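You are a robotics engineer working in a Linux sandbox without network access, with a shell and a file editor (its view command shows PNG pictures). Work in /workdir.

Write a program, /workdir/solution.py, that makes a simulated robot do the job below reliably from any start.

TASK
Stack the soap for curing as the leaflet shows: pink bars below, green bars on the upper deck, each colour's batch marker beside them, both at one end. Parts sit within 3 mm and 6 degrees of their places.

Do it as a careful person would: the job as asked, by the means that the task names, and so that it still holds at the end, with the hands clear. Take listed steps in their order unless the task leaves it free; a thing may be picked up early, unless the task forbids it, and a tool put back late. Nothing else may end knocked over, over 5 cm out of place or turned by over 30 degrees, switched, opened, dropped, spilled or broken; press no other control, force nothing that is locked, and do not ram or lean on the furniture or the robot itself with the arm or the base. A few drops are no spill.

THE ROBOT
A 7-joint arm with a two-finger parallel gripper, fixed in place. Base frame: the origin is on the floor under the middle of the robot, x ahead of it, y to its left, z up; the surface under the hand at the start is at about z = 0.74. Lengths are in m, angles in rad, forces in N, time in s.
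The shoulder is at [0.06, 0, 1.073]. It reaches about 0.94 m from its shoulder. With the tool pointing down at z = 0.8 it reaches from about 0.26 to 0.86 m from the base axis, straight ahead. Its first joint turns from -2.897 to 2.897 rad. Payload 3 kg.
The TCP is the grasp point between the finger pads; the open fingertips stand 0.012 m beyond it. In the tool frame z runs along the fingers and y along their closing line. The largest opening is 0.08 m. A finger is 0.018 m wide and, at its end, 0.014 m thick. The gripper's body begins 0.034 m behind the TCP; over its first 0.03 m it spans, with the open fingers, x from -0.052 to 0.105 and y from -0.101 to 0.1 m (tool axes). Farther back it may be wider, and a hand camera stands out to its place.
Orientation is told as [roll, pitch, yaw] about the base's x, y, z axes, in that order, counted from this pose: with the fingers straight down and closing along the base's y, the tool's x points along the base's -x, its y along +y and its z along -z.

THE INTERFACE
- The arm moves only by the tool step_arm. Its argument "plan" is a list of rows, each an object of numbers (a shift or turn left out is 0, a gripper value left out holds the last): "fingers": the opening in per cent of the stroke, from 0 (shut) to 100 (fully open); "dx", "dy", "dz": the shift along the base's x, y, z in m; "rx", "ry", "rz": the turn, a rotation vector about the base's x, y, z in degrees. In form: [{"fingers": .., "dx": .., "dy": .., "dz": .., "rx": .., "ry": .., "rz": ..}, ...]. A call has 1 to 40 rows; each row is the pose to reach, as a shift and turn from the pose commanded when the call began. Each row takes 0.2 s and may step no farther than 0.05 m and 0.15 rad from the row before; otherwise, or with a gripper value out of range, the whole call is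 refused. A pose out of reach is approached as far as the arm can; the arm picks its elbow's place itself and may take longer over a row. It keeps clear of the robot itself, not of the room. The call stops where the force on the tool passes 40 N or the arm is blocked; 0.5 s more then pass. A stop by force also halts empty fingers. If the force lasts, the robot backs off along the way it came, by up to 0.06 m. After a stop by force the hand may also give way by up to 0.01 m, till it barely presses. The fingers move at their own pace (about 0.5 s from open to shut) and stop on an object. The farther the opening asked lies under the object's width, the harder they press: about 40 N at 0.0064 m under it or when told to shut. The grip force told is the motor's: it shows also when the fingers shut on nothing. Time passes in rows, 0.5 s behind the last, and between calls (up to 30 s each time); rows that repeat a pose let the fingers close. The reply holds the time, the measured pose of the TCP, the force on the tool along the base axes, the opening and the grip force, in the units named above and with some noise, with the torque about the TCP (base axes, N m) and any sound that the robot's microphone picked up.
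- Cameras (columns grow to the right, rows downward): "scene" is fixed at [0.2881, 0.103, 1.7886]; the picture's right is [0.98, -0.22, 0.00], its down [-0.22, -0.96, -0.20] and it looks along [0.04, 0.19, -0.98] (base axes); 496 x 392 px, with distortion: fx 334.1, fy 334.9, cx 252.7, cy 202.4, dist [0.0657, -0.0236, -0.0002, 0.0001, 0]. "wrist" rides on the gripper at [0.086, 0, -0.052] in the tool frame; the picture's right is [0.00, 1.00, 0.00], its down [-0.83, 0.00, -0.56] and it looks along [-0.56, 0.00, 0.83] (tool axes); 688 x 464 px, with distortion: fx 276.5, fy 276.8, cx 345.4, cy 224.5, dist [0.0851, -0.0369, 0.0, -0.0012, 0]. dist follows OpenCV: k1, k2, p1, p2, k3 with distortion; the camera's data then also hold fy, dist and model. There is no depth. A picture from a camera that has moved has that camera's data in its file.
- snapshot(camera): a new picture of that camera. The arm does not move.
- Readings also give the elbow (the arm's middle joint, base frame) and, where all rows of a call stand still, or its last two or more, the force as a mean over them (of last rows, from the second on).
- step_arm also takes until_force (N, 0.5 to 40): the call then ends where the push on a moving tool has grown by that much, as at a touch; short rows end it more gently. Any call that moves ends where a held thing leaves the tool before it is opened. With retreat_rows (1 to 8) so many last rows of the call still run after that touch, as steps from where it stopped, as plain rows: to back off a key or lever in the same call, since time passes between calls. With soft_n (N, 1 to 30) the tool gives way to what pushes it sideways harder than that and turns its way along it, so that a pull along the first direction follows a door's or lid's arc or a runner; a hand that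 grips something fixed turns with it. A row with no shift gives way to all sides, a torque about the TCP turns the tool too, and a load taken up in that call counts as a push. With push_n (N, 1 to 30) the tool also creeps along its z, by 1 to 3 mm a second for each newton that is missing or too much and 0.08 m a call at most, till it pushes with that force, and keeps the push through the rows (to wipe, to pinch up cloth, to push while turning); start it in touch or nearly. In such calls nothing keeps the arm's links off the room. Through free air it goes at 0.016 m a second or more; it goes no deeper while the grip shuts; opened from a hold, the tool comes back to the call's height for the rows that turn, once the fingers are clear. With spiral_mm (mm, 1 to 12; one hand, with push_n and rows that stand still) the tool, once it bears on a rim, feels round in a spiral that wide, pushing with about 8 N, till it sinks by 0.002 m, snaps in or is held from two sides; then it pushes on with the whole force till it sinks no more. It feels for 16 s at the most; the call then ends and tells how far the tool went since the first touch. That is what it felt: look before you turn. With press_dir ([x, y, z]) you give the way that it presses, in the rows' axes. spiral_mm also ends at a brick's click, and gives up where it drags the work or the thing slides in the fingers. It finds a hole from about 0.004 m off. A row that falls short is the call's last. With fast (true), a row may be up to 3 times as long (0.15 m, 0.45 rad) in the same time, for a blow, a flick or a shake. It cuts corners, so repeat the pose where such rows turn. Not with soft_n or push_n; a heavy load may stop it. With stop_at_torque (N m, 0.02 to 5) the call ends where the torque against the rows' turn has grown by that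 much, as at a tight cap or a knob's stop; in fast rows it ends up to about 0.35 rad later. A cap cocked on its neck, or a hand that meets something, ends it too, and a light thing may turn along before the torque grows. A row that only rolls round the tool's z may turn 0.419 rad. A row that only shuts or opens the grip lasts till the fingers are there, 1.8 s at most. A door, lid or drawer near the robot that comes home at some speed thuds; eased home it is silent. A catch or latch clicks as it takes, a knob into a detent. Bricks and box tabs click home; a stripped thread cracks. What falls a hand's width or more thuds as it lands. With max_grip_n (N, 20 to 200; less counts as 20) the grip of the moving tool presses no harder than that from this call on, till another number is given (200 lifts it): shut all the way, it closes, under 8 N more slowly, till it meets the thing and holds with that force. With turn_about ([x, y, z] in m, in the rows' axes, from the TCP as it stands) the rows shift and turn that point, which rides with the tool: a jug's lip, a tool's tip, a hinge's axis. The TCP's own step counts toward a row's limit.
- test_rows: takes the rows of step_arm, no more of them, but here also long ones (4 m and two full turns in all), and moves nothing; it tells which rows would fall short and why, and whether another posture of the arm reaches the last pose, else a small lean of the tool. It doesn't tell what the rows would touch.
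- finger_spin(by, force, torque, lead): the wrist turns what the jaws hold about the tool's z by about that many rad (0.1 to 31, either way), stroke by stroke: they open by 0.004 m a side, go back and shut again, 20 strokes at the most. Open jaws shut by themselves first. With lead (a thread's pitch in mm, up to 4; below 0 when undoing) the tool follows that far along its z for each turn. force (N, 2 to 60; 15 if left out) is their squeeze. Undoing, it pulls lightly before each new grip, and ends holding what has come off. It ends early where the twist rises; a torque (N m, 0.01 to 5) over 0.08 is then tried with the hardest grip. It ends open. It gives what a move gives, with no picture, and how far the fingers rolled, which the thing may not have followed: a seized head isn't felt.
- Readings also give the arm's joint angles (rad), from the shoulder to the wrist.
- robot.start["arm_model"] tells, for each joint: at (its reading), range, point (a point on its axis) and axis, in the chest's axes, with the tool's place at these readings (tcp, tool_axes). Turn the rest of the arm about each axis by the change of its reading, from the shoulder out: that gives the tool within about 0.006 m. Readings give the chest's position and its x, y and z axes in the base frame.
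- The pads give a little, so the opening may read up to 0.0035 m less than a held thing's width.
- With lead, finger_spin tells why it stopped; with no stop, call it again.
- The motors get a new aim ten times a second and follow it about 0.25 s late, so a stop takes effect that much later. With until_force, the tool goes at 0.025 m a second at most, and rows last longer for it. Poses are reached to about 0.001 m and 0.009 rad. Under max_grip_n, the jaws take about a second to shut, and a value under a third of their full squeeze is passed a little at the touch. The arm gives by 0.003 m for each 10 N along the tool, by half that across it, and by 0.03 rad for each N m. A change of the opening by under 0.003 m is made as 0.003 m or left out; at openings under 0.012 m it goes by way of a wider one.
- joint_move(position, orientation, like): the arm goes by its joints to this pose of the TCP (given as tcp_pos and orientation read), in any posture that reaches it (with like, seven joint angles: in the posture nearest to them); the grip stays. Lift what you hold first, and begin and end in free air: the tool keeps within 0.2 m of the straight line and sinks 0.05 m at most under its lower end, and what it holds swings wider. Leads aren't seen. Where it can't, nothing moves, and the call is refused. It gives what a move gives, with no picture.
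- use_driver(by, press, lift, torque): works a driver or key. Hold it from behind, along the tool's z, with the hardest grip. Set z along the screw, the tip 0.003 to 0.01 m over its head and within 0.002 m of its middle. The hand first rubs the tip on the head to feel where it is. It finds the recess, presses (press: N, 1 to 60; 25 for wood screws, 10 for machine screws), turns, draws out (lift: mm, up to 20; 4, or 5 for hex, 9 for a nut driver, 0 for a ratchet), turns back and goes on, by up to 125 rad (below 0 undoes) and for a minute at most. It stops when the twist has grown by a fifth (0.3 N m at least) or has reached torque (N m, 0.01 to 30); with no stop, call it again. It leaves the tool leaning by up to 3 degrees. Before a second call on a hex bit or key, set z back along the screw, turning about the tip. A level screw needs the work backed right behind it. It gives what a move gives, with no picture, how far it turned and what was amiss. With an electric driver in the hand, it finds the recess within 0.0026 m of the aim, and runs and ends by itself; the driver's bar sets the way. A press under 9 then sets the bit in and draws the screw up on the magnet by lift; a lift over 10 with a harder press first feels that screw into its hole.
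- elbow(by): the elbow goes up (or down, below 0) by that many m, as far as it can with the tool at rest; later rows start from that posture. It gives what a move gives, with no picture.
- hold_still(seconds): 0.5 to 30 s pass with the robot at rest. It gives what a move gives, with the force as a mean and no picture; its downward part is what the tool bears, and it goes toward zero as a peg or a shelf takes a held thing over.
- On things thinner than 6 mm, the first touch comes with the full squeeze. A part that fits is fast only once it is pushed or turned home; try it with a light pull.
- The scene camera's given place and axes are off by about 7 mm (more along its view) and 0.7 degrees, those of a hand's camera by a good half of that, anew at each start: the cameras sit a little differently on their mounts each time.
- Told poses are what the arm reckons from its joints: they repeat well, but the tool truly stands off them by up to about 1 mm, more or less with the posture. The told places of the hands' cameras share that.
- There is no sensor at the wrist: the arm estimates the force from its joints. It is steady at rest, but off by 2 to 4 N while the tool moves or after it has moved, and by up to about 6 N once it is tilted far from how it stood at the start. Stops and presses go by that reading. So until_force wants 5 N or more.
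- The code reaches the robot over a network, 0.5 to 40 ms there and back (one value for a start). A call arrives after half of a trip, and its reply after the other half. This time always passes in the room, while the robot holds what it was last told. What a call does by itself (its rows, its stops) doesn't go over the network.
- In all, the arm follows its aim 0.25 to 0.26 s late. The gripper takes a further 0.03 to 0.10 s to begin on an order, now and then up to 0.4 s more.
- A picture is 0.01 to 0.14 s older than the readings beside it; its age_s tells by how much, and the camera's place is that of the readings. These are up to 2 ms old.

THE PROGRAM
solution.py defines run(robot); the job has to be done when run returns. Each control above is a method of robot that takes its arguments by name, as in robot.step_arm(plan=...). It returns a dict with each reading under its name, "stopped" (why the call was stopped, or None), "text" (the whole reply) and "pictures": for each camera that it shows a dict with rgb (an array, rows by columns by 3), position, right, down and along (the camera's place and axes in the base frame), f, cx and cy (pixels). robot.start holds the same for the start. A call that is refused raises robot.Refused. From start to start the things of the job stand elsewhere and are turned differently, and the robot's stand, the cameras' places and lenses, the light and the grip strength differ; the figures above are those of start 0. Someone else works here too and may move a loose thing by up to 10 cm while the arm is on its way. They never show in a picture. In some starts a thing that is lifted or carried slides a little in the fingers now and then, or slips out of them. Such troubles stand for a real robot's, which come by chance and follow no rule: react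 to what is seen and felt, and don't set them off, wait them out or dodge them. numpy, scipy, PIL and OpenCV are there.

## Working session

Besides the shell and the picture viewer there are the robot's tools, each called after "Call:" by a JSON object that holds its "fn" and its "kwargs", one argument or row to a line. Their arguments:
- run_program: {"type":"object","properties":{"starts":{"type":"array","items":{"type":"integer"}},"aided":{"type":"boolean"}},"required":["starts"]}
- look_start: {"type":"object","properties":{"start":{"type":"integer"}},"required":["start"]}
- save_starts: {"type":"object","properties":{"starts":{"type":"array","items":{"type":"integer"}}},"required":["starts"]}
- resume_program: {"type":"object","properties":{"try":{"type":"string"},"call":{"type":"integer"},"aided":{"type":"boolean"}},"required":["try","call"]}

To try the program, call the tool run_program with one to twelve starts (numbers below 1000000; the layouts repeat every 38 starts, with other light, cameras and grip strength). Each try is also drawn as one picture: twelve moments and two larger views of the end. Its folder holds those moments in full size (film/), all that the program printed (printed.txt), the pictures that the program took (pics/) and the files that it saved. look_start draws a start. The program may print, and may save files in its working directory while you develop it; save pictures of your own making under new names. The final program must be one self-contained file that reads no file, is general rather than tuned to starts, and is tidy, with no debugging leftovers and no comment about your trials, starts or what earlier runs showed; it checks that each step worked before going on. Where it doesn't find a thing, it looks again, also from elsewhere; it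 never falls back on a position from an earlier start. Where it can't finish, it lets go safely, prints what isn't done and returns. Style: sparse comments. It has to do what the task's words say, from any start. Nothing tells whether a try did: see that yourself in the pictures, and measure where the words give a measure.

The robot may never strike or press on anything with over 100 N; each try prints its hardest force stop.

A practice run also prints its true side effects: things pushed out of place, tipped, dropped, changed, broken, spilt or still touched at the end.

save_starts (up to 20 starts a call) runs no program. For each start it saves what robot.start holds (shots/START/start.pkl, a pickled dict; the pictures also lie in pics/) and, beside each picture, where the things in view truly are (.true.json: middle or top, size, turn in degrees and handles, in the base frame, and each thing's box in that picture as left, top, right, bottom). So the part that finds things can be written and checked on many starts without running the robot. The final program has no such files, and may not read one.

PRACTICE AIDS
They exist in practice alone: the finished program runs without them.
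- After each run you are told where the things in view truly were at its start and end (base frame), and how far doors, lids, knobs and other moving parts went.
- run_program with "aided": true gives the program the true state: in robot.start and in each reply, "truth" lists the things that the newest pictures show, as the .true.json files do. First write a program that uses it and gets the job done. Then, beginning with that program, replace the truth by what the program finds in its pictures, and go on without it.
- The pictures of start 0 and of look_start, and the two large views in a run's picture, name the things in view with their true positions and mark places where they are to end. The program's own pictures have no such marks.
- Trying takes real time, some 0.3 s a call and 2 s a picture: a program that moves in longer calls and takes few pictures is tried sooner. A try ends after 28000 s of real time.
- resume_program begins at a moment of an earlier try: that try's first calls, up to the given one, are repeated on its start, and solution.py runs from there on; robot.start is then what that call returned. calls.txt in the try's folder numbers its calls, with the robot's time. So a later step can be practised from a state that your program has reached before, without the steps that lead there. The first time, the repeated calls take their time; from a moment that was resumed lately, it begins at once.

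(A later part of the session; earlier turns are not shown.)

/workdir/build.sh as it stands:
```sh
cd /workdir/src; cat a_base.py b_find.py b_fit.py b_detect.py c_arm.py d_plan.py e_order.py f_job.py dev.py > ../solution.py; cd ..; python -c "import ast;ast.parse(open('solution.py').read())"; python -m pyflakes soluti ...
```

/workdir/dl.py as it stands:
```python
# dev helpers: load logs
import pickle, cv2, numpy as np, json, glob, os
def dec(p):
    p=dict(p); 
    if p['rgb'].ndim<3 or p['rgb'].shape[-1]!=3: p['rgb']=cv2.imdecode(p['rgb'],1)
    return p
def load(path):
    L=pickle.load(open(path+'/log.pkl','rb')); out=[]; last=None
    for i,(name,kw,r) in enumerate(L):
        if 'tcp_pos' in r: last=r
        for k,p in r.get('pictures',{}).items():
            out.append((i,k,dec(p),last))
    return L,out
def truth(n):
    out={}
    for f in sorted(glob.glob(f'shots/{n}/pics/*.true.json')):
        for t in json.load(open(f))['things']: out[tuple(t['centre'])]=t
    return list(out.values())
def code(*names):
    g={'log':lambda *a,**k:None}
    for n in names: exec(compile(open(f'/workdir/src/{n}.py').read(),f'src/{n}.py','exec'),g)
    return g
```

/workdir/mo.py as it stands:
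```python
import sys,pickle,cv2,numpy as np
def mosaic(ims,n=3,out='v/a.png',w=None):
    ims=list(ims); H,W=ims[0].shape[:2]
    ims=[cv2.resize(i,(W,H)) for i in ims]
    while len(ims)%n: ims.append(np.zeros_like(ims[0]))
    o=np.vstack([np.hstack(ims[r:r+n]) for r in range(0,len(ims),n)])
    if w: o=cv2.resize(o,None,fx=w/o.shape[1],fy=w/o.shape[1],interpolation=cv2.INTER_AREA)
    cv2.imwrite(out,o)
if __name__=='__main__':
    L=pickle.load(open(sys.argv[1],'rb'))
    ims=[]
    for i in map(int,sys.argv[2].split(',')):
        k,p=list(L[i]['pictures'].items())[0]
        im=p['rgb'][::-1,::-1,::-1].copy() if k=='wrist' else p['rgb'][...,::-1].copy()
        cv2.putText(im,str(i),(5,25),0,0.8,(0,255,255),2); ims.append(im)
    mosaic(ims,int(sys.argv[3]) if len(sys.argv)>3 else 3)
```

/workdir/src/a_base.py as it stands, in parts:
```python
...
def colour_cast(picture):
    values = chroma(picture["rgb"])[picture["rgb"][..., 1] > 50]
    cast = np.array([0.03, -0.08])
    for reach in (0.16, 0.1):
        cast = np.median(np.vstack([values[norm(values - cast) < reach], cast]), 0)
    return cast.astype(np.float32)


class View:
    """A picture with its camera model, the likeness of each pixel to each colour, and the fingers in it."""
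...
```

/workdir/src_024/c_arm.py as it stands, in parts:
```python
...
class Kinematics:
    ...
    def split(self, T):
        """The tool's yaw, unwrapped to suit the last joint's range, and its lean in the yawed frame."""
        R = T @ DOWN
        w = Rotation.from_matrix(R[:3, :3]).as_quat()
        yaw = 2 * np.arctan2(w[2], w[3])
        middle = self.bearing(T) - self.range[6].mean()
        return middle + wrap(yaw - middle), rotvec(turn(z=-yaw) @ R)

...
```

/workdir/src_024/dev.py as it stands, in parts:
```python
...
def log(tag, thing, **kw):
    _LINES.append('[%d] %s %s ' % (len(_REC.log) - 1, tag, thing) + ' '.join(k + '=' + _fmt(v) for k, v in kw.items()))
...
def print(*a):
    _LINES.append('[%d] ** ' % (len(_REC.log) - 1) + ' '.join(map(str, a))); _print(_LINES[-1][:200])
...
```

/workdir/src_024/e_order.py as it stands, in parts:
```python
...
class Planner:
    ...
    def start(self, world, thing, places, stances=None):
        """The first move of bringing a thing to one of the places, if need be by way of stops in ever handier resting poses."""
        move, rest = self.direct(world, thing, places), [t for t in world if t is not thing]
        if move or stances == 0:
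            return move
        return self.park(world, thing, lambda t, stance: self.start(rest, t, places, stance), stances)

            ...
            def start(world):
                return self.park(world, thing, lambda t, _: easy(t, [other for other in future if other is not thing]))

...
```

Call:
{"fn": "save_starts", "kwargs": {
  "starts": [266,267,268,269,270,271,272,273,274,275,276,277,278,279,280,281,282,283,284,285]
}}

```text
shots/266: start.pkl, pics/000_scene.true.json, pics/000_wrist.true.json
shots/267: start.pkl, pics/000_scene.true.json, pics/000_wrist.true.json
shots/268: start.pkl, pics/000_scene.true.json, pics/000_wrist.true.json
shots/269: start.pkl, pics/000_scene.true.json, pics/000_wrist.true.json
shots/270: start.pkl, pics/000_scene.true.json, pics/000_wrist.true.json
shots/271: start.pkl, pics/000_scene.true.json, pics/000_wrist.true.json
shots/272: start.pkl, pics/000_scene.true.json, pics/000_wrist.true.json
shots/273: start.pkl, pics/000_scene.true.json, pics/000_wrist.true.json
shots/274: start.pkl, pics/000_scene.true.json, pics/000_wrist.true.json
shots/275: start.pkl, pics/000_scene.true.json, pics/000_wrist.true.json
shots/276: start.pkl, pics/000_scene.true.json, pics/000_wrist.true.json
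shots/277: start.pkl, pics/000_scene.true.json, pics/000_wrist.true.json
shots/278: start.pkl, pics/000_scene.true.json, pics/000_wrist.true.json
shots/279: start.pkl, pics/000_scene.true.json, pics/000_wrist.true.json
shots/280: start.pkl, pics/000_scene.true.json, pics/000_wrist.true.json
shots/281: start.pkl, pics/000_scene.true.json, pics/000_wrist.true.json
shots/282: start.pkl, pics/000_scene.true.json, pics/000_wrist.true.json
shots/283: start.pkl, pics/000_scene.true.json, pics/000_wrist.true.json
shots/284: start.pkl, pics/000_scene.true.json, pics/000_wrist.true.json
shots/285: start.pkl, pics/000_scene.true.json, pics/000_wrist.true.json
```

Call:
{"fn": "save_starts", "kwargs": {
  "starts": [304,305,306,307,308,309,310,311,312,313,314,315,316,317,318,319,320,321,322,323]
}}

```text
shots/304: start.pkl, pics/000_scene.true.json, pics/000_wrist.true.json
shots/305: start.pkl, pics/000_scene.true.json, pics/000_wrist.true.json
shots/306: start.pkl, pics/000_scene.true.json, pics/000_wrist.true.json
shots/307: start.pkl, pics/000_scene.true.json, pics/000_wrist.true.json
shots/308: start.pkl, pics/000_scene.true.json, pics/000_wrist.true.json
shots/309: start.pkl, pics/000_scene.true.json, pics/000_wrist.true.json
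shots/310: start.pkl, pics/000_scene.true.json, pics/000_wrist.true.json
shots/311: start.pkl, pics/000_scene.true.json, pics/000_wrist.true.json
shots/312: start.pkl, pics/000_scene.true.json, pics/000_wrist.true.json
shots/313: start.pkl, pics/000_scene.true.json, pics/000_wrist.true.json
shots/314: start.pkl, pics/000_scene.true.json, pics/000_wrist.true.json
shots/315: start.pkl, pics/000_scene.true.json, pics/000_wrist.true.json
shots/316: start.pkl, pics/000_scene.true.json, pics/000_wrist.true.json
shots/317: start.pkl, pics/000_scene.true.json, pics/000_wrist.true.json
shots/318: start.pkl, pics/000_scene.true.json, pics/000_wrist.true.json
shots/319: start.pkl, pics/000_scene.true.json, pics/000_wrist.true.json
shots/320: start.pkl, pics/000_scene.true.json, pics/000_wrist.true.json
shots/321: start.pkl, pics/000_scene.true.json, pics/000_wrist.true.json
shots/322: start.pkl, pics/000_scene.true.json, pics/000_wrist.true.json
shots/323: start.pkl, pics/000_scene.true.json, pics/000_wrist.true.json
```

Call:
{"fn": "save_starts", "kwargs": {
  "starts": [342,343,344,345,346,347,348,349,350,351,352,353,354,355,356,357,358,359,360,361]
}}

```text
shots/342: start.pkl, pics/000_scene.true.json, pics/000_wrist.true.json
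shots/343: start.pkl, pics/000_scene.true.json, pics/000_wrist.true.json
shots/344: start.pkl, pics/000_scene.true.json, pics/000_wrist.true.json
shots/345: start.pkl, pics/000_scene.true.json, pics/000_wrist.true.json
shots/346: start.pkl, pics/000_scene.true.json, pics/000_wrist.true.json
shots/347: start.pkl, pics/000_scene.true.json, pics/000_wrist.true.json
shots/348: start.pkl, pics/000_scene.true.json, pics/000_wrist.true.json
shots/349: start.pkl, pics/000_scene.true.json, pics/000_wrist.true.json
shots/350: start.pkl, pics/000_scene.true.json, pics/000_wrist.true.json
shots/351: start.pkl, pics/000_scene.true.json, pics/000_wrist.true.json
shots/352: start.pkl, pics/000_scene.true.json, pics/000_wrist.true.json
shots/353: start.pkl, pics/000_scene.true.json, pics/000_wrist.true.json
shots/354: start.pkl, pics/000_scene.true.json, pics/000_wrist.true.json
shots/355: start.pkl, pics/000_scene.true.json, pics/000_wrist.true.json
shots/356: start.pkl, pics/000_scene.true.json, pics/000_wrist.true.json
shots/357: start.pkl, pics/000_scene.true.json, pics/000_wrist.true.json
shots/358: start.pkl, pics/000_scene.true.json, pics/000_wrist.true.json
shots/359: start.pkl, pics/000_scene.true.json, pics/000_wrist.true.json
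shots/360: start.pkl, pics/000_scene.true.json, pics/000_wrist.true.json
shots/361: start.pkl, pics/000_scene.true.json, pics/000_wrist.true.json
```

```bash
cd /workdir; export OMP_NUM_THREADS=1 OPENBLAS_NUM_THREADS=1; cat > t70.py <<'EOF'
from rl import *
import os
rows=[]
def stats(st):
    p=st['pictures']['wrist']; s=st['pictures']['scene']; im=p['rgb']; g=im[...,1].astype(np.float32)
    cast=colour_cast(p); sc=colour_cast(s); v=View(s,sc)
    soap=(np.maximum(v.like['pink'],v.like['green'])>0.5)
    blown=(v.smooth.min(-1)>240).mean(); blue=v.like['blue']>0.8
    noise=1.48*np.median(abs(g-cv2.medianBlur(im[...,1],5))); noise=np.percentile(abs(g-cv2.GaussianBlur(g,(0,0),1)),50)
    lap=np.percentile(abs(cv2.GaussianBlur(g,(0,0),0.7)-cv2.GaussianBlur(g,(0,0),1.4)),99.5)/np.percentile(abs(cv2.GaussianBlur(g,(0,0),2)-cv2.GaussianBlur(g,(0,0),4)),99.5)
    b=v.smooth[...,2][blue].astype(float)
    return [cast[0],cast[1],np.median(g),100*(im.min(-1)>240).mean(),100*blown,noise,lap,p['f'],np.percentile(b,5),np.median(b),np.percentile(b,98)]
names='castR castB med blownW blownS noise sharp f b5 b50 b98'.split()
ids=[]
for d in sorted(map(int,os.listdir('shots'))):
    rows.append(stats(pickle.load(open(f'shots/{d}/start.pkl','rb')))); ids.append(d)
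L=pickle.load(open('runs/024_start160/log.pkl','rb')); st=dict(L[0][2]); st['pictures']={k:dec(p) for k,p in st['pictures'].items()}; rows.append(stats(st)); ids.append(160)
A=np.array(rows); ids=np.array(ids); pickle.dump((ids,A),open('light.pkl','wb'))
for k,n in enumerate(names):
    o=np.argsort(A[:,k]); print(n,'med %.2f'%np.median(A[:,k]),'| low',' '.join('%d:%.2f'%(ids[i],A[i,k]) for i in o[:4]),'| high',' '.join('%d:%.2f'%(ids[i],A[i,k]) for i in o[-4:]),'| 160: %.2f'%A[-1,k])
EOF
python t70.py
```

```text
castR med 0.03 | low 271:-0.09 4:-0.06 245:-0.05 12:-0.04 | high 230:0.09 235:0.09 278:0.10 266:0.14 | 160: 0.04
castB med -0.08 | low 278:-0.16 266:-0.16 237:-0.15 354:-0.14 | high 312:-0.01 353:0.01 283:0.02 284:0.02 | 160: -0.07
med med 115.00 | low 350:80.00 284:82.00 232:87.00 351:89.00 | high 197:150.00 277:150.00 349:151.00 160:155.00 | 160: 155.00
blownW med 0.00 | low 2:0.00 4:0.00 5:0.00 9:0.00 | high 308:0.98 19:0.99 269:1.08 277:9.02 | 160: 0.55
blownS med 1.24 | low 196:0.00 193:0.00 239:0.00 240:0.00 | high 317:5.50 279:5.73 304:6.32 245:7.42 | 160: 0.00
noise med 1.01 | low 350:0.56 319:0.57 13:0.57 343:0.57 | high 5:1.72 304:1.73 205:1.80 190:1.85 | 160: 1.24
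sharp med 0.62 | low 343:0.46 247:0.47 312:0.47 281:0.48 | high 15:0.78 323:0.78 199:0.78 239:0.81 | 160: 0.52
f med 276.50 | low 0:276.50 1:276.50 2:276.50 3:276.50 | high 359:276.50 360:276.50 361:276.50 160:276.50 | 160: 276.50
b5 med 59.00 | low 360:24.00 281:29.00 2:36.00 245:36.00 | high 269:89.00 7:93.00 353:93.00 323:95.00 | 160: 60.00
b50 med 118.00 | low 360:77.00 16:90.00 229:94.00 346:95.00 | high 285:156.00 7:156.00 197:157.00 17:158.00 | 160: 121.00
b98 med 176.00 | low 229:127.00 360:131.00 322:132.00 16:133.00 | high 357:247.00 359:249.00 199:250.00 237:251.00 | 160: 198.00
```

```bash
cd /workdir; export OMP_NUM_THREADS=1 OPENBLAS_NUM_THREADS=1; cat > t71.py <<'EOF'
from rl import *
from mo import mosaic
ims=[]
for d in (277,269,308,266,271,284,350,343,312,190,360,237):
    p=pickle.load(open(f'shots/{d}/start.pkl','rb'))['pictures']['wrist']; im=p['rgb'][::-1,::-1,::-1].copy(); cv2.putText(im,str(d),(5,35),0,1.2,(0,255,255),2); ims.append(im)
mosaic(ims,4,w=1600)
EOF
python t71.py
```

```text
(no output)
```

View /workdir/v/a.png

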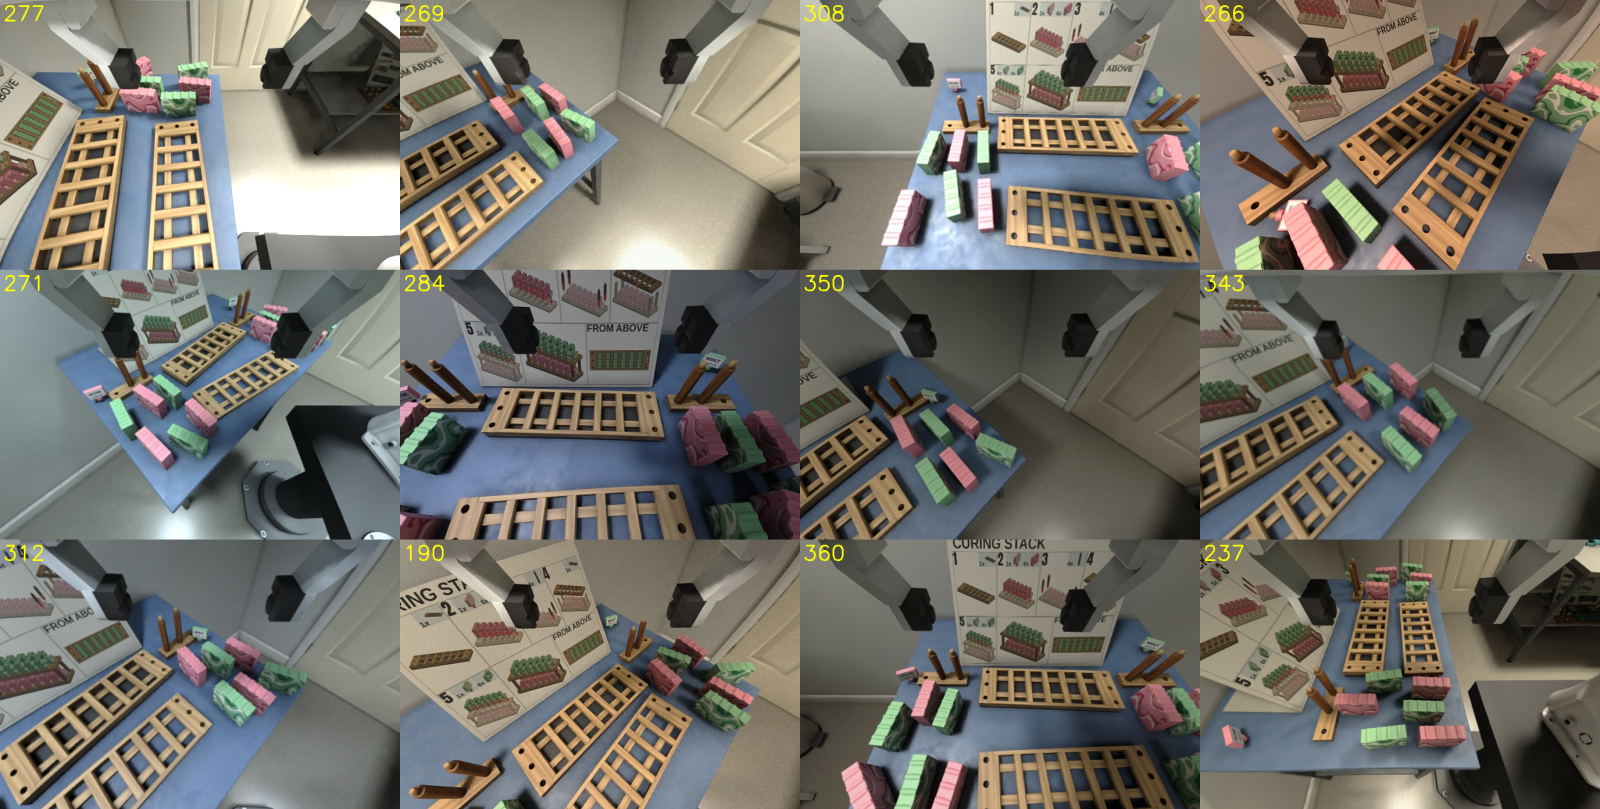

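```bash
cd /workdir; sh build.sh
```

```text
(no output)
```

Call:
{"fn": "run_program", "kwargs": {
  "starts": [160,277,308,266,271,284,350,343,312,190,360,237]
}}

```text
start 160: the program ran to its end; ended at 291 s after 140 calls; force stops 0; side effects: none; picture: runs/030_start160/film.png
truly, at the start (base frame, m): rack base middle [0.437, 0.5, 0.754], turned -38.0 degrees; upper deck middle [0.313, 0.411, 0.749], turned -43.0 degrees; rack post middle [0.295, 0.694, 0.804], turned 45.0 degrees; rack post middle [0.261, 0.728, 0.804], turned 45.0 degrees; rack post middle [0.616, 0.373, 0.804], turned 45.0 degrees; rack post middle [0.65, 0.339, 0.804], turned 45.0 degrees; pink soap bar middle [0.135, 0.521, 0.773], turned 43.0 degrees; pink soap bar middle [0.043, 0.595, 0.773], turned 30.0 degrees; pink soap bar middle [0.463, 0.167, 0.773], turned -135.0 degrees; pink soap bar middle [0.175, 0.633, 0.773], turned 45.0 degrees; pink soap bar middle [0.541, 0.3, 0.773], turned 37.0 degrees; pink soap bar middle [0.58, 0.172, 0.773], turned 51.0 degrees; pink batch marker middle [0.205, 0.792, 0.765], turned 82.0 degrees; green soap bar middle [0.088, 0.555, 0.773], turned 45.0 degrees; green soap bar middle [0.441, 0.21, 0.773], turned 42.0 degrees; green soap bar middle [0.505, 0.091, 0.773], turned -114.0 degrees
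truly, at the end (base frame, m): rack base middle [0.437, 0.5, 0.754], turned -38.0 degrees; upper deck middle [0.313, 0.411, 0.749], turned -43.0 degrees; rack post middle [0.295, 0.694, 0.804], turned 45.0 degrees; rack post middle [0.261, 0.728, 0.804], turned 45.0 degrees; rack post middle [0.616, 0.373, 0.804], turned 45.0 degrees; rack post middle [0.65, 0.339, 0.804], turned 45.0 degrees; pink soap bar middle [0.382, 0.543, 0.793], turned 52.0 degrees; pink soap bar middle [0.529, 0.429, 0.793], turned 52.0 degrees; pink soap bar middle [0.491, 0.458, 0.793], turned -128.0 degrees; pink soap bar middle [0.419, 0.514, 0.793], turned 51.0 degrees; pink soap bar middle [0.541, 0.273, 0.775], turned 43.0 degrees; pink soap bar middle [0.457, 0.485, 0.793], turned 52.0 degrees; pink batch marker middle [0.561, 0.403, 0.78], turned 51.0 degrees; green soap bar middle [0.088, 0.555, 0.773], turned 45.0 degrees; green soap bar middle [0.441, 0.21, 0.773], turned 42.0 degrees; green soap bar middle [0.505, 0.091, 0.773], turned -114.0 degrees
[58] ** STOP stopped in row 5: the held thing left the tool; the commanded pose is now the measured one
[58] ** Setback: the pink bar slipped out.
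[140] ** Not finished: there is no room or reach for moving the pink bar.
141 calls, 40 pictures, 523 s, cpu 104 s

start 277: the program ran to its end; ended at 501 s after 302 calls; force stops 0; side effects: none; picture: runs/030_start277/film.png
truly, at the start (base frame, m): rack base middle [0.245, 0.554, 0.754], turned -170.0 degrees; upper deck middle [0.24, 0.373, 0.749], turned 7.0 degrees; rack post middle [0.018, 0.599, 0.804], turned 90.0 degrees; rack post middle [-0.03, 0.599, 0.804], turned 90.0 degrees; rack post middle [0.472, 0.599, 0.804], turned 90.0 degrees; rack post middle [0.52, 0.599, 0.804], turned 90.0 degrees; pink soap bar middle [0.026, 0.393, 0.773], turned 80.0 degrees; pink soap bar middle [-0.088, 0.345, 0.773], turned 95.0 degrees; pink soap bar middle [0.513, 0.346, 0.773], turned 82.0 degrees; pink soap bar middle [-0.028, 0.479, 0.773], turned 91.0 degrees; pink soap bar middle [0.472, 0.492, 0.773], turned 84.0 degrees; pink soap bar middle [0.59, 0.524, 0.773], turned 138.0 degrees; pink batch marker middle [-0.014, 0.786, 0.765], turned -101.0 degrees; green soap bar middle [-0.031, 0.338, 0.773], turned 79.0 degrees; green soap bar middle [0.457, 0.388, 0.773], turned 92.0 degrees; green soap bar middle [0.581, 0.354, 0.773], turned 106.0 degrees
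truly, at the end (base frame, m): rack base middle [0.245, 0.554, 0.754], turned -170.0 degrees; upper deck middle [0.245, 0.554, 0.872], turned 10.0 degrees; rack post middle [0.084, 0.566, 0.815], turned 133.0 degrees; rack post middle [0.097, 0.488, 0.815], turned 104.0 degrees; rack post middle [0.406, 0.541, 0.815], turned 98.0 degrees; pink soap bar middle [0.268, 0.558, 0.793], turned 101.0 degrees; pink soap bar middle [0.177, 0.542, 0.793], turned 100.0 degrees; pink soap bar middle [0.313, 0.565, 0.793], turned 100.0 degrees; pink soap bar middle [0.222, 0.549, 0.793], turned 100.0 degrees; pink soap bar middle [0.132, 0.533, 0.793], turned 100.0 degrees; pink soap bar middle [0.359, 0.573, 0.793], turned 100.0 degrees; green soap bar middle [0.177, 0.542, 0.906], turned 100.0 degrees; green soap bar middle [0.358, 0.572, 0.906], turned 100.0 degrees; green soap bar middle [0.131, 0.534, 0.906], turned 100.0 degrees; green soap bar middle [0.222, 0.55, 0.906], turned 100.0 degrees; green soap bar middle [0.268, 0.558, 0.906], turned 100.0 degrees
[302] ** The stack is complete.
303 calls, 72 pictures, 819 s, cpu 69 s

start 308: the program ran to its end; ended at 617 s after 373 calls; force stops 0; side effects: none; picture: runs/030_start308/film.png
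truly, at the start (base frame, m): rack base middle [0.564, -0.034, 0.754], turned -92.0 degrees; upper deck middle [0.354, -0.053, 0.749], turned -94.0 degrees; rack post middle [0.599, 0.182, 0.804], turned 0.0 degrees; rack post middle [0.599, 0.23, 0.804], turned 0.0 degrees; rack post middle [0.599, -0.272, 0.804], turned 0.0 degrees; rack post middle [0.599, -0.32, 0.804], turned 0.0 degrees; pink soap bar middle [0.377, 0.162, 0.773], turned 5.0 degrees; pink soap bar middle [0.356, 0.31, 0.773], turned -1.0 degrees; pink soap bar middle [0.348, -0.317, 0.773], turned -8.0 degrees; pink soap bar middle [0.503, 0.233, 0.773], turned -2.0 degrees; pink soap bar middle [0.487, -0.249, 0.773], turned -18.0 degrees; pink soap bar middle [0.485, -0.4, 0.773], turned -1.0 degrees; pink batch marker middle [0.764, 0.284, 0.765], turned 90.0 degrees; green soap bar middle [0.396, 0.227, 0.773], turned 15.0 degrees; green soap bar middle [0.359, -0.267, 0.773], turned -4.0 degrees; green soap bar middle [0.339, -0.398, 0.773], turned 39.0 degrees
truly, at the end (base frame, m): rack base middle [0.564, -0.034, 0.754], turned -92.0 degrees; upper deck middle [0.564, -0.034, 0.872], turned -92.0 degrees; rack post middle [0.608, 0.122, 0.815], turned -65.0 degrees; rack post middle [0.528, 0.125, 0.815], turned -3.0 degrees; rack post middle [0.519, -0.189, 0.815], turned -6.0 degrees; pink soap bar middle [0.562, -0.102, 0.793], turned -2.0 degrees; pink soap bar middle [0.563, -0.057, 0.793], turned -2.0 degrees; pink soap bar middle [0.564, -0.011, 0.793], turned -2.0 degrees; pink soap bar middle [0.566, 0.034, 0.793], turned 0.0 degrees; pink soap bar middle [0.56, -0.151, 0.793], turned -1.0 degrees; pink soap bar middle [0.567, 0.082, 0.793], turned -2.0 degrees;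 green soap bar middle [0.566, 0.035, 0.906], turned 0.0 degrees; green soap bar middle [0.564, -0.059, 0.906], turned -2.0 degrees; green soap bar middle [0.565, -0.011, 0.906], turned 178.0 degrees; green soap bar middle [0.567, 0.082, 0.906], turned -2.0 degrees; green soap bar middle [0.562, -0.103, 0.906], turned -1.0 degrees
[115] ** STOP stopped in row 2: the held thing left the tool; the commanded pose is now the measured one
[115] ** Setback: the pink bar slipped out.
[319] ** STOP stopped in row 2: the held thing left the tool; the commanded pose is now the measured one
[319] ** Setback: the green bar slipped out.
[373] ** The stack is complete.
374 calls, 96 pictures, 942 s, cpu 76 s

start 266: the program ran to its end; ended at 710 s after 387 calls; force stops 0; side effects: none; picture: runs/030_start266/film.png
truly, at the start (base frame, m): rack base middle [0.413, 0.42, 0.754], turned -45.0 degrees; upper deck middle [0.31, 0.322, 0.749], turned -41.0 degrees; rack post middle [0.295, 0.623, 0.804], turned 45.0 degrees; rack post middle [0.261, 0.657, 0.804], turned 45.0 degrees; rack post middle [0.616, 0.302, 0.804], turned 45.0 degrees; rack post middle [0.65, 0.268, 0.804], turned 45.0 degrees; pink soap bar middle [0.132, 0.448, 0.773], turned -132.0 degrees; pink soap bar middle [0.052, 0.541, 0.773], turned 48.0 degrees; pink soap bar middle [0.458, 0.086, 0.773], turned -134.0 degrees; pink soap bar middle [0.178, 0.574, 0.773], turned 41.0 degrees; pink soap bar middle [0.516, 0.221, 0.773], turned 32.0 degrees; pink soap bar middle [0.608, 0.125, 0.773], turned 34.0 degrees; pink batch marker middle [0.214, 0.64, 0.748], turned 0.0 degrees; green soap bar middle [0.086, 0.487, 0.773], turned 42.0 degrees; green soap bar middle [0.416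, 0.113, 0.773], turned 41.0 degrees; green soap bar middle [0.527, 0.044, 0.773], turned 92.0 degrees
truly, at the end (base frame, m): rack base middle [0.413, 0.42, 0.754], turned -45.0 degrees; upper deck middle [0.413, 0.42, 0.872], turned -45.0 degrees; rack post middle [0.33, 0.559, 0.815], turned 34.0 degrees; rack post middle [0.274, 0.502, 0.815], turned 57.0 degrees; rack post middle [0.496, 0.28, 0.815], turned 60.0 degrees; pink soap bar middle [0.462, 0.37, 0.793], turned -135.0 degrees; pink soap bar middle [0.366, 0.468, 0.793], turned 45.0 degrees; pink soap bar middle [0.332, 0.502, 0.793], turned -135.0 degrees; pink soap bar middle [0.397, 0.436, 0.793], turned 45.0 degrees; pink soap bar middle [0.495, 0.337, 0.793], turned 45.0 degrees; pink soap bar middle [0.43, 0.404, 0.793], turned 46.0 degrees; green soap bar middle [0.43, 0.402, 0.906], turned 45.0 degrees; green soap bar middle [0.462, 0.371, 0.906], turned 45.0 degrees; green soap bar middle [0.496, 0.338, 0.906], turned 45.0 degrees; green soap bar middle [0.397, 0.437, 0.906], turned -135.0 degrees; green soap bar middle [0.365, 0.466, 0.906], turned 45.0 degrees
[387] ** The stack is complete.
388 calls, 98 pictures, 1125 s, cpu 116 s

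start 271: the program ran to its end; ended at 469 s after 280 calls; force stops 0; side effects: none; picture: runs/030_start271/film.png
truly, at the start (base frame, m): rack base middle [0.397, 0.46, 0.754], turned -39.0 degrees; upper deck middle [0.249, 0.338, 0.749], turned -54.0 degrees; rack post middle [0.26, 0.658, 0.804], turned 45.0 degrees; rack post middle [0.226, 0.692, 0.804], turned 45.0 degrees; rack post middle [0.581, 0.337, 0.804], turned 45.0 degrees; rack post middle [0.615, 0.303, 0.804], turned 45.0 degrees; pink soap bar middle [0.098, 0.485, 0.773], turned 42.0 degrees; pink soap bar middle [0.02, 0.583, 0.773], turned 47.0 degrees; pink soap bar middle [0.44, 0.101, 0.773], turned 43.0 degrees; pink soap bar middle [0.15, 0.616, 0.773], turned -126.0 degrees; pink soap bar middle [0.495, 0.249, 0.773], turned 47.0 degrees; pink soap bar middle [0.591, 0.189, 0.773], turned -111.0 degrees; pink batch marker middle [0.177, 0.768, 0.765], turned -58.0 degrees; green soap bar middle [0.035, 0.513, 0.773], turned 63.0 degrees; green soap bar middle [0.396, 0.152, 0.773], turned 72.0 degrees; green soap bar middle [0.48, 0.055, 0.773], turned -135.0 degrees
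truly, at the end (base frame, m): rack base middle [0.397, 0.46, 0.754], turned -39.0 degrees; upper deck middle [0.398, 0.46, 0.872], turned -39.0 degrees; rack post middle [0.301, 0.59, 0.816], turned 35.0 degrees; rack post middle [0.251, 0.528, 0.816], turned 37.0 degrees; rack post middle [0.493, 0.329, 0.816], turned 90.0 degrees; pink soap bar middle [0.416, 0.444, 0.793], turned 51.0 degrees; pink soap bar middle [0.347, 0.504, 0.793], turned 51.0 degrees; pink soap bar middle [0.451, 0.416, 0.793], turned 51.0 degrees; pink soap bar middle [0.38, 0.474, 0.793], turned -129.0 degrees; pink soap bar middle [0.309, 0.533, 0.793], turned 51.0 degrees; pink soap bar middle [0.487, 0.385, 0.793], turned -129.0 degrees; green soap bar middle [0.035, 0.513, 0.773], turned 63.0 degrees; green soap bar middle [0.396, 0.152, 0.773], turned 72.0 degrees; green soap bar middle [0.48, 0.055, 0.773], turned -135.0 degrees; green soap bar middle [0.182, 0.574, 0.773], turned 46.0 degrees; green soap bar middle [0.094, 0.668, 0.773], turned 34.0 degrees
[211] ** STOP stopped in row 4: the held thing left the tool; the commanded pose is now the measured one
[211] ** Setback: the green marker slipped out.
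[280] ** Not finished: can't find the green marker.
281 calls, 82 pictures, 773 s, cpu 95 s

start 284: the program ran to its end; ended at 475 s after 286 calls; force stops 0; side effects: none; picture: runs/030_start284/film.png
truly, at the start (base frame, m): rack base middle [0.567, -0.098, 0.754], turned -92.0 degrees; upper deck middle [0.365, -0.107, 0.749], turned -87.0 degrees; rack post middle [0.599, 0.132, 0.804], turned 0.0 degrees; rack post middle [0.599, 0.18, 0.804], turned 0.0 degrees; rack post middle [0.599, -0.322, 0.804], turned 0.0 degrees; rack post middle [0.599, -0.37, 0.804], turned 0.0 degrees; pink soap bar middle [0.343, 0.111, 0.773], turned 168.0 degrees; pink soap bar middle [0.348, 0.25, 0.773], turned 42.0 degrees; pink soap bar middle [0.373, -0.387, 0.773], turned -21.0 degrees; pink soap bar middle [0.513, 0.191, 0.773], turned -2.0 degrees; pink soap bar middle [0.508, -0.327, 0.773], turned -1.0 degrees; pink soap bar middle [0.498, -0.429, 0.773], turned 4.0 degrees; pink batch marker middle [0.597, 0.265, 0.765], turned 114.0 degrees; green soap bar middle [0.355, 0.168, 0.773], turned -3.0 degrees; green soap bar middle [0.358, -0.328, 0.773], turned 4.0 degrees; green soap bar middle [0.393, -0.446, 0.773], turned 0.0 degrees
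truly, at the end (base frame, m): rack base middle [0.567, -0.098, 0.754], turned -92.0 degrees; upper deck middle [0.567, -0.099, 0.872], turned -92.0 degrees; rack post middle [0.612, 0.057, 0.815], turned -60.0 degrees; rack post middle [0.531, 0.059, 0.815], turned -31.0 degrees; rack post middle [0.523, -0.254, 0.815], turned -4.0 degrees; pink soap bar middle [0.566, -0.121, 0.793], turned 179.0 degrees; pink soap bar middle [0.565, -0.215, 0.793], turned -1.0 degrees; pink soap bar middle [0.565, -0.168, 0.793], turned -2.0 degrees; pink soap bar middle [0.569, -0.031, 0.793], turned -2.0 degrees; pink soap bar middle [0.57, 0.016, 0.793], turned -2.0 degrees; pink soap bar middle [0.568, -0.076, 0.793], turned -2.0 degrees; green soap bar middle [0.567, -0.124, 0.906], turned -2.0 degrees; green soap bar middle [0.564, -0.216, 0.906], turned -2.0 degrees; green soap bar middle [0.566, -0.17, 0.906], turned -2.0 degrees; green soap bar middle [0.569, -0.031, 0.906], turned 0.0 degrees; green soap bar middle [0.568, -0.077, 0.906], turned 178.0 degrees
[286] ** The stack is complete.
287 calls, 68 pictures, 774 s, cpu 61 s

start 350: the program ran to its end; ended at 592 s after 354 calls; force stops 0; side effects: none; picture: runs/030_start350/film.png
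truly, at the start (base frame, m): rack base middle [0.438, 0.5, 0.754], turned -38.0 degrees; upper deck middle [0.313, 0.411, 0.749], turned -44.0 degrees; rack post middle [0.295, 0.694, 0.804], turned 45.0 degrees; rack post middle [0.261, 0.728, 0.804], turned 45.0 degrees; rack post middle [0.616, 0.373, 0.804], turned 45.0 degrees; rack post middle [0.65, 0.339, 0.804], turned 45.0 degrees; pink soap bar middle [0.135, 0.521, 0.773], turned 43.0 degrees; pink soap bar middle [0.043, 0.595, 0.773], turned 30.0 degrees; pink soap bar middle [0.463, 0.167, 0.773], turned -135.0 degrees; pink soap bar middle [0.175, 0.633, 0.773], turned 45.0 degrees; pink soap bar middle [0.541, 0.3, 0.773], turned 37.0 degrees; pink soap bar middle [0.58, 0.172, 0.773], turned 51.0 degrees; pink batch marker middle [0.205, 0.792, 0.765], turned 82.0 degrees; green soap bar middle [0.088, 0.555, 0.773], turned 45.0 degrees; green soap bar middle [0.441, 0.21, 0.773], turned 42.0 degrees; green soap bar middle [0.505, 0.091, 0.773], turned -114.0 degrees
truly, at the end (base frame, m): rack base middle [0.438, 0.5, 0.754], turned -38.0 degrees; upper deck middle [0.438, 0.5, 0.872], turned -38.0 degrees; rack post middle [0.339, 0.628, 0.815], turned 4.0 degrees; rack post middle [0.29, 0.565, 0.815], turned 62.0 degrees; rack post middle [0.536, 0.37, 0.815], turned 93.0 degrees; pink soap bar middle [0.492, 0.458, 0.793], turned 52.0 degrees; pink soap bar middle [0.457, 0.484, 0.793], turned 52.0 degrees; pink soap bar middle [0.347, 0.57, 0.793], turned -128.0 degrees; pink soap bar middle [0.42, 0.514, 0.793], turned 52.0 degrees; pink soap bar middle [0.529, 0.427, 0.793], turned 52.0 degrees; pink soap bar middle [0.385, 0.541, 0.793], turned 52.0 degrees; green soap bar middle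 [0.385, 0.543, 0.906], turned 54.0 degrees; green soap bar middle [0.458, 0.485, 0.906], turned 52.0 degrees; green soap bar middle [0.492, 0.457, 0.906], turned -128.0 degrees; green soap bar middle [0.347, 0.57, 0.906], turned 52.0 degrees; green soap bar middle [0.419, 0.513, 0.906], turned -128.0 degrees
[23] ** Setback: the pink marker has shifted.
[116] ** STOP stopped in row 2: the held thing left the tool; the commanded pose is now the measured one
[116] ** Setback: the pink bar slipped out.
[354] ** The stack is complete.
355 calls, 93 pictures, 957 s, cpu 88 s

start 343: the program ran to its end; ended at 530 s after 321 calls; force stops 0; side effects: none; picture: runs/030_start343/film.png
truly, at the start (base frame, m): rack base middle [0.493, 0.373, 0.754], turned -50.0 degrees; upper deck middle [0.383, 0.249, 0.749], turned -42.0 degrees; rack post middle [0.366, 0.552, 0.804], turned 45.0 degrees; rack post middle [0.332, 0.586, 0.804], turned 45.0 degrees; rack post middle [0.687, 0.231, 0.804], turned 45.0 degrees; rack post middle [0.721, 0.197, 0.804], turned 45.0 degrees; pink soap bar middle [0.181, 0.359, 0.773], turned -136.0 degrees; pink soap bar middle [0.117, 0.481, 0.773], turned 47.0 degrees; pink soap bar middle [0.543, 0.02, 0.773], turned 47.0 degrees; pink soap bar middle [0.248, 0.502, 0.773], turned 47.0 degrees; pink soap bar middle [0.616, 0.172, 0.773], turned 46.0 degrees; pink soap bar middle [0.685, 0.051, 0.773], turned 38.0 degrees; pink batch marker middle [0.37, 0.671, 0.765], turned -16.0 degrees; green soap bar middle [0.138, 0.407, 0.773], turned 49.0 degrees; green soap bar middle [0.492, 0.059, 0.773], turned 44.0 degrees; green soap bar middle [0.59, -0.031, 0.773], turned 26.0 degrees
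truly, at the end (base frame, m): rack base middle [0.493, 0.373, 0.754], turned -50.0 degrees; upper deck middle [0.492, 0.373, 0.872], turned -50.0 degrees; rack post middle [0.423, 0.52, 0.815], turned 22.0 degrees; rack post middle [0.361, 0.469, 0.815], turned 20.0 degrees; rack post middle [0.561, 0.226, 0.815], turned 28.0 degrees; pink soap bar middle [0.449, 0.426, 0.793], turned -138.0 degrees; pink soap bar middle [0.477, 0.391, 0.793], turned 40.0 degrees; pink soap bar middle [0.536, 0.32, 0.793], turned 40.0 degrees; pink soap bar middle [0.419, 0.461, 0.793], turned 39.0 degrees; pink soap bar middle [0.566, 0.283, 0.793], turned 40.0 degrees; pink soap bar middle [0.508, 0.355, 0.793], turned 41.0 degrees; green soap bar middle [0.477, 0.391, 0.906], turned 40.0 degrees; green soap bar middle [0.507, 0.354, 0.906], turned 40.0 degrees; green soap bar middle [0.536, 0.319, 0.906], turned 40.0 degrees; green soap bar middle [0.419, 0.463, 0.906], turned 39.0 degrees; green soap bar middle [0.448, 0.426, 0.906], turned 42.0 degrees
[178] ** Setback: the hand met something on its way down to the deck.
[321] ** The stack is complete.
322 calls, 80 pictures, 833 s, cpu 65 s

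start 312: the program ran to its end; ended at 463 s after 275 calls; force stops 0; side effects: none; picture: runs/030_start312/film.png
truly, at the start (base frame, m): rack base middle [0.438, 0.5, 0.754], turned -38.0 degrees; upper deck middle [0.313, 0.411, 0.749], turned -44.0 degrees; rack post middle [0.295, 0.694, 0.804], turned 45.0 degrees; rack post middle [0.261, 0.728, 0.804], turned 45.0 degrees; rack post middle [0.616, 0.373, 0.804], turned 45.0 degrees; rack post middle [0.65, 0.339, 0.804], turned 45.0 degrees; pink soap bar middle [0.135, 0.521, 0.773], turned 43.0 degrees; pink soap bar middle [0.043, 0.595, 0.773], turned 30.0 degrees; pink soap bar middle [0.463, 0.167, 0.773], turned -135.0 degrees; pink soap bar middle [0.175, 0.633, 0.773], turned 45.0 degrees; pink soap bar middle [0.541, 0.3, 0.773], turned 37.0 degrees; pink soap bar middle [0.58, 0.172, 0.773], turned 51.0 degrees; pink batch marker middle [0.205, 0.792, 0.765], turned 82.0 degrees; green soap bar middle [0.088, 0.555, 0.773], turned 45.0 degrees; green soap bar middle [0.441, 0.21, 0.773], turned 42.0 degrees; green soap bar middle [0.505, 0.091, 0.773], turned -114.0 degrees
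truly, at the end (base frame, m): rack base middle [0.438, 0.5, 0.754], turned -38.0 degrees; upper deck middle [0.438, 0.5, 0.872], turned -38.0 degrees; rack post middle [0.339, 0.628, 0.815], turned 6.0 degrees; rack post middle [0.289, 0.565, 0.815], turned 65.0 degrees; rack post middle [0.535, 0.371, 0.815], turned 97.0 degrees; pink soap bar middle [0.492, 0.457, 0.793], turned 52.0 degrees; pink soap bar middle [0.384, 0.541, 0.793], turned 52.0 degrees; pink soap bar middle [0.348, 0.571, 0.793], turned -128.0 degrees; pink soap bar middle [0.42, 0.514, 0.793], turned 51.0 degrees; pink soap bar middle [0.53, 0.428, 0.793], turned 52.0 degrees; pink soap bar middle [0.456, 0.484, 0.793], turned 52.0 degrees; green soap bar middle [0.384, 0.542, 0.906], turned 54.0 degrees; green soap bar middle [0.458, 0.485, 0.906], turned 52.0 degrees; green soap bar middle [0.491, 0.456, 0.906], turned -129.0 degrees; green soap bar middle [0.346, 0.57, 0.906], turned 52.0 degrees; green soap bar middle [0.419, 0.514, 0.906], turned -128.0 degrees
[275] ** The stack is complete.
276 calls, 68 pictures, 752 s, cpu 59 s

start 190: the program ran to its end; ended at 671 s after 389 calls; force stops 0; side effects: none; picture: runs/030_start190/film.png
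truly, at the start (base frame, m): rack base middle [0.413, 0.42, 0.754], turned -45.0 degrees; upper deck middle [0.31, 0.322, 0.749], turned -41.0 degrees; rack post middle [0.295, 0.623, 0.804], turned 45.0 degrees; rack post middle [0.261, 0.657, 0.804], turned 45.0 degrees; rack post middle [0.616, 0.302, 0.804], turned 45.0 degrees; rack post middle [0.65, 0.268, 0.804], turned 45.0 degrees; pink soap bar middle [0.132, 0.448, 0.773], turned -132.0 degrees; pink soap bar middle [0.052, 0.541, 0.773], turned 48.0 degrees; pink soap bar middle [0.458, 0.086, 0.773], turned -134.0 degrees; pink soap bar middle [0.178, 0.574, 0.773], turned 41.0 degrees; pink soap bar middle [0.516, 0.221, 0.773], turned 32.0 degrees; pink soap bar middle [0.609, 0.125, 0.773], turned 34.0 degrees; pink batch marker middle [0.214, 0.639, 0.748], turned 0.0 degrees; green soap bar middle [0.086, 0.487, 0.773], turned 42.0 degrees; green soap bar middle [0.416, 0.113, 0.773], turned 41.0 degrees; green soap bar middle [0.527, 0.044, 0.773], turned 92.0 degrees
truly, at the end (base frame, m): rack base middle [0.413, 0.42, 0.754], turned -45.0 degrees; upper deck middle [0.413, 0.42, 0.872], turned -45.0 degrees; rack post middle [0.274, 0.502, 0.815], turned 24.0 degrees; rack post middle [0.33, 0.559, 0.815], turned 36.0 degrees; rack post middle [0.496, 0.28, 0.815], turned 65.0 degrees; pink soap bar middle [0.462, 0.371, 0.793], turned -135.0 degrees; pink soap bar middle [0.364, 0.468, 0.793], turned 46.0 degrees; pink soap bar middle [0.331, 0.502, 0.793], turned -135.0 degrees; pink soap bar middle [0.396, 0.436, 0.793], turned 45.0 degrees; pink soap bar middle [0.496, 0.338, 0.793], turned 45.0 degrees; pink soap bar middle [0.43, 0.405, 0.793], turned 46.0 degrees; green soap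 bar middle [0.461, 0.371, 0.906], turned 45.0 degrees; green soap bar middle [0.43, 0.403, 0.906], turned 45.0 degrees; green soap bar middle [0.397, 0.436, 0.906], turned 45.0 degrees; green soap bar middle [0.365, 0.469, 0.906], turned -133.0 degrees; green soap bar middle [0.496, 0.338, 0.906], turned 45.0 degrees
[322] ** STOP stopped in row 1: the held thing left the tool; the commanded pose is now the measured one
[322] ** Setback: the green bar slipped out.
[389] ** The stack is complete.
390 calls, 100 pictures, 1054 s, cpu 98 s

start 360: the program ran to its end; ended at 461 s after 277 calls; force stops 0; side effects: none; picture: runs/030_start360/film.png
truly, at the start (base frame, m): rack base middle [0.567, -0.098, 0.754], turned -92.0 degrees; upper deck middle [0.365, -0.107, 0.749], turned -87.0 degrees; rack post middle [0.599, 0.132, 0.804], turned 0.0 degrees; rack post middle [0.599, 0.18, 0.804], turned 0.0 degrees; rack post middle [0.599, -0.322, 0.804], turned 0.0 degrees; rack post middle [0.599, -0.37, 0.804], turned 0.0 degrees; pink soap bar middle [0.343, 0.111, 0.773], turned 168.0 degrees; pink soap bar middle [0.348, 0.25, 0.773], turned 42.0 degrees; pink soap bar middle [0.373, -0.387, 0.773], turned -21.0 degrees; pink soap bar middle [0.513, 0.191, 0.773], turned -2.0 degrees; pink soap bar middle [0.508, -0.327, 0.773], turned -1.0 degrees; pink soap bar middle [0.498, -0.429, 0.773], turned 4.0 degrees; pink batch marker middle [0.597, 0.265, 0.765], turned 114.0 degrees; green soap bar middle [0.355, 0.168, 0.773], turned -3.0 degrees; green soap bar middle [0.358, -0.328, 0.773], turned 4.0 degrees; green soap bar middle [0.393, -0.446, 0.773], turned 0.0 degrees
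truly, at the end (base frame, m): rack base middle [0.567, -0.098, 0.754], turned -92.0 degrees; upper deck middle [0.567, -0.099, 0.872], turned -92.0 degrees; rack post middle [0.612, 0.057, 0.815], turned -63.0 degrees; rack post middle [0.531, 0.059, 0.815], turned -29.0 degrees; rack post middle [0.522, -0.255, 0.815], turned -11.0 degrees; pink soap bar middle [0.567, -0.123, 0.793], turned 178.0 degrees; pink soap bar middle [0.564, -0.215, 0.793], turned -2.0 degrees; pink soap bar middle [0.564, -0.168, 0.793], turned -2.0 degrees; pink soap bar middle [0.569, -0.031, 0.793], turned -1.0 degrees; pink soap bar middle [0.57, 0.016, 0.793], turned -2.0 degrees; pink soap bar middle [0.568, -0.076, 0.793], turned -2.0 degrees; green soap bar middle [0.567, -0.124, 0.906], turned -2.0 degrees; green soap bar middle [0.564, -0.215, 0.906], turned -2.0 degrees; green soap bar middle [0.566, -0.168, 0.906], turned -2.0 degrees; green soap bar middle [0.569, -0.031, 0.906], turned 0.0 degrees; green soap bar middle [0.568, -0.076, 0.906], turned 178.0 degrees
[277] ** The stack is complete.
278 calls, 68 pictures, 748 s, cpu 57 s

start 237: the program ran to its end; ended at 559 s after 345 calls; force stops 0; side effects: none; picture: runs/030_start237/film.png
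truly, at the start (base frame, m): rack base middle [0.349, 0.525, 0.754], turned -2.0 degrees; upper deck middle [0.352, 0.366, 0.749], turned 2.0 degrees; rack post middle [0.118, 0.599, 0.804], turned 90.0 degrees; rack post middle [0.07, 0.599, 0.804], turned 90.0 degrees; rack post middle [0.572, 0.599, 0.804], turned 90.0 degrees; rack post middle [0.62, 0.599, 0.804], turned 90.0 degrees; pink soap bar middle [0.12, 0.354, 0.773], turned 87.0 degrees; pink soap bar middle [0.003, 0.347, 0.773], turned 91.0 degrees; pink soap bar middle [0.63, 0.339, 0.773], turned 78.0 degrees; pink soap bar middle [0.076, 0.527, 0.773], turned 89.0 degrees; pink soap bar middle [0.565, 0.513, 0.773], turned 83.0 degrees; pink soap bar middle [0.684, 0.481, 0.773], turned 97.0 degrees; pink batch marker middle [0.009, 0.77, 0.765], turned 39.0 degrees; green soap bar middle [0.058, 0.378, 0.773], turned 87.0 degrees; green soap bar middle [0.567, 0.358, 0.773], turned 88.0 degrees; green soap bar middle [0.713, 0.371, 0.773], turned 73.0 degrees
truly, at the end (base frame, m): rack base middle [0.349, 0.525, 0.754], turned -2.0 degrees; upper deck middle [0.349, 0.525, 0.872], turned -2.0 degrees; rack post middle [0.193, 0.569, 0.815], turned 52.0 degrees; rack post middle [0.19, 0.49, 0.815], turned 91.0 degrees; rack post middle [0.506, 0.481, 0.815], turned 83.0 degrees; pink soap bar middle [0.374, 0.524, 0.793], turned 89.0 degrees; pink soap bar middle [0.327, 0.526, 0.793], turned 89.0 degrees; pink soap bar middle [0.282, 0.528, 0.793], turned 88.0 degrees; pink soap bar middle [0.465, 0.522, 0.793], turned 88.0 degrees; pink soap bar middle [0.234, 0.528, 0.793], turned 88.0 degrees; pink soap bar middle [0.418, 0.523, 0.793], turned 88.0 degrees; green soap bar middle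 [0.374, 0.525, 0.906], turned 88.0 degrees; green soap bar middle [0.466, 0.522, 0.906], turned 88.0 degrees; green soap bar middle [0.418, 0.523, 0.906], turned 88.0 degrees; green soap bar middle [0.234, 0.527, 0.906], turned 88.0 degrees; green soap bar middle [0.281, 0.528, 0.906], turned 89.0 degrees
[345] ** The stack is complete.
346 calls, 82 pictures, 931 s, cpu 68 s
```

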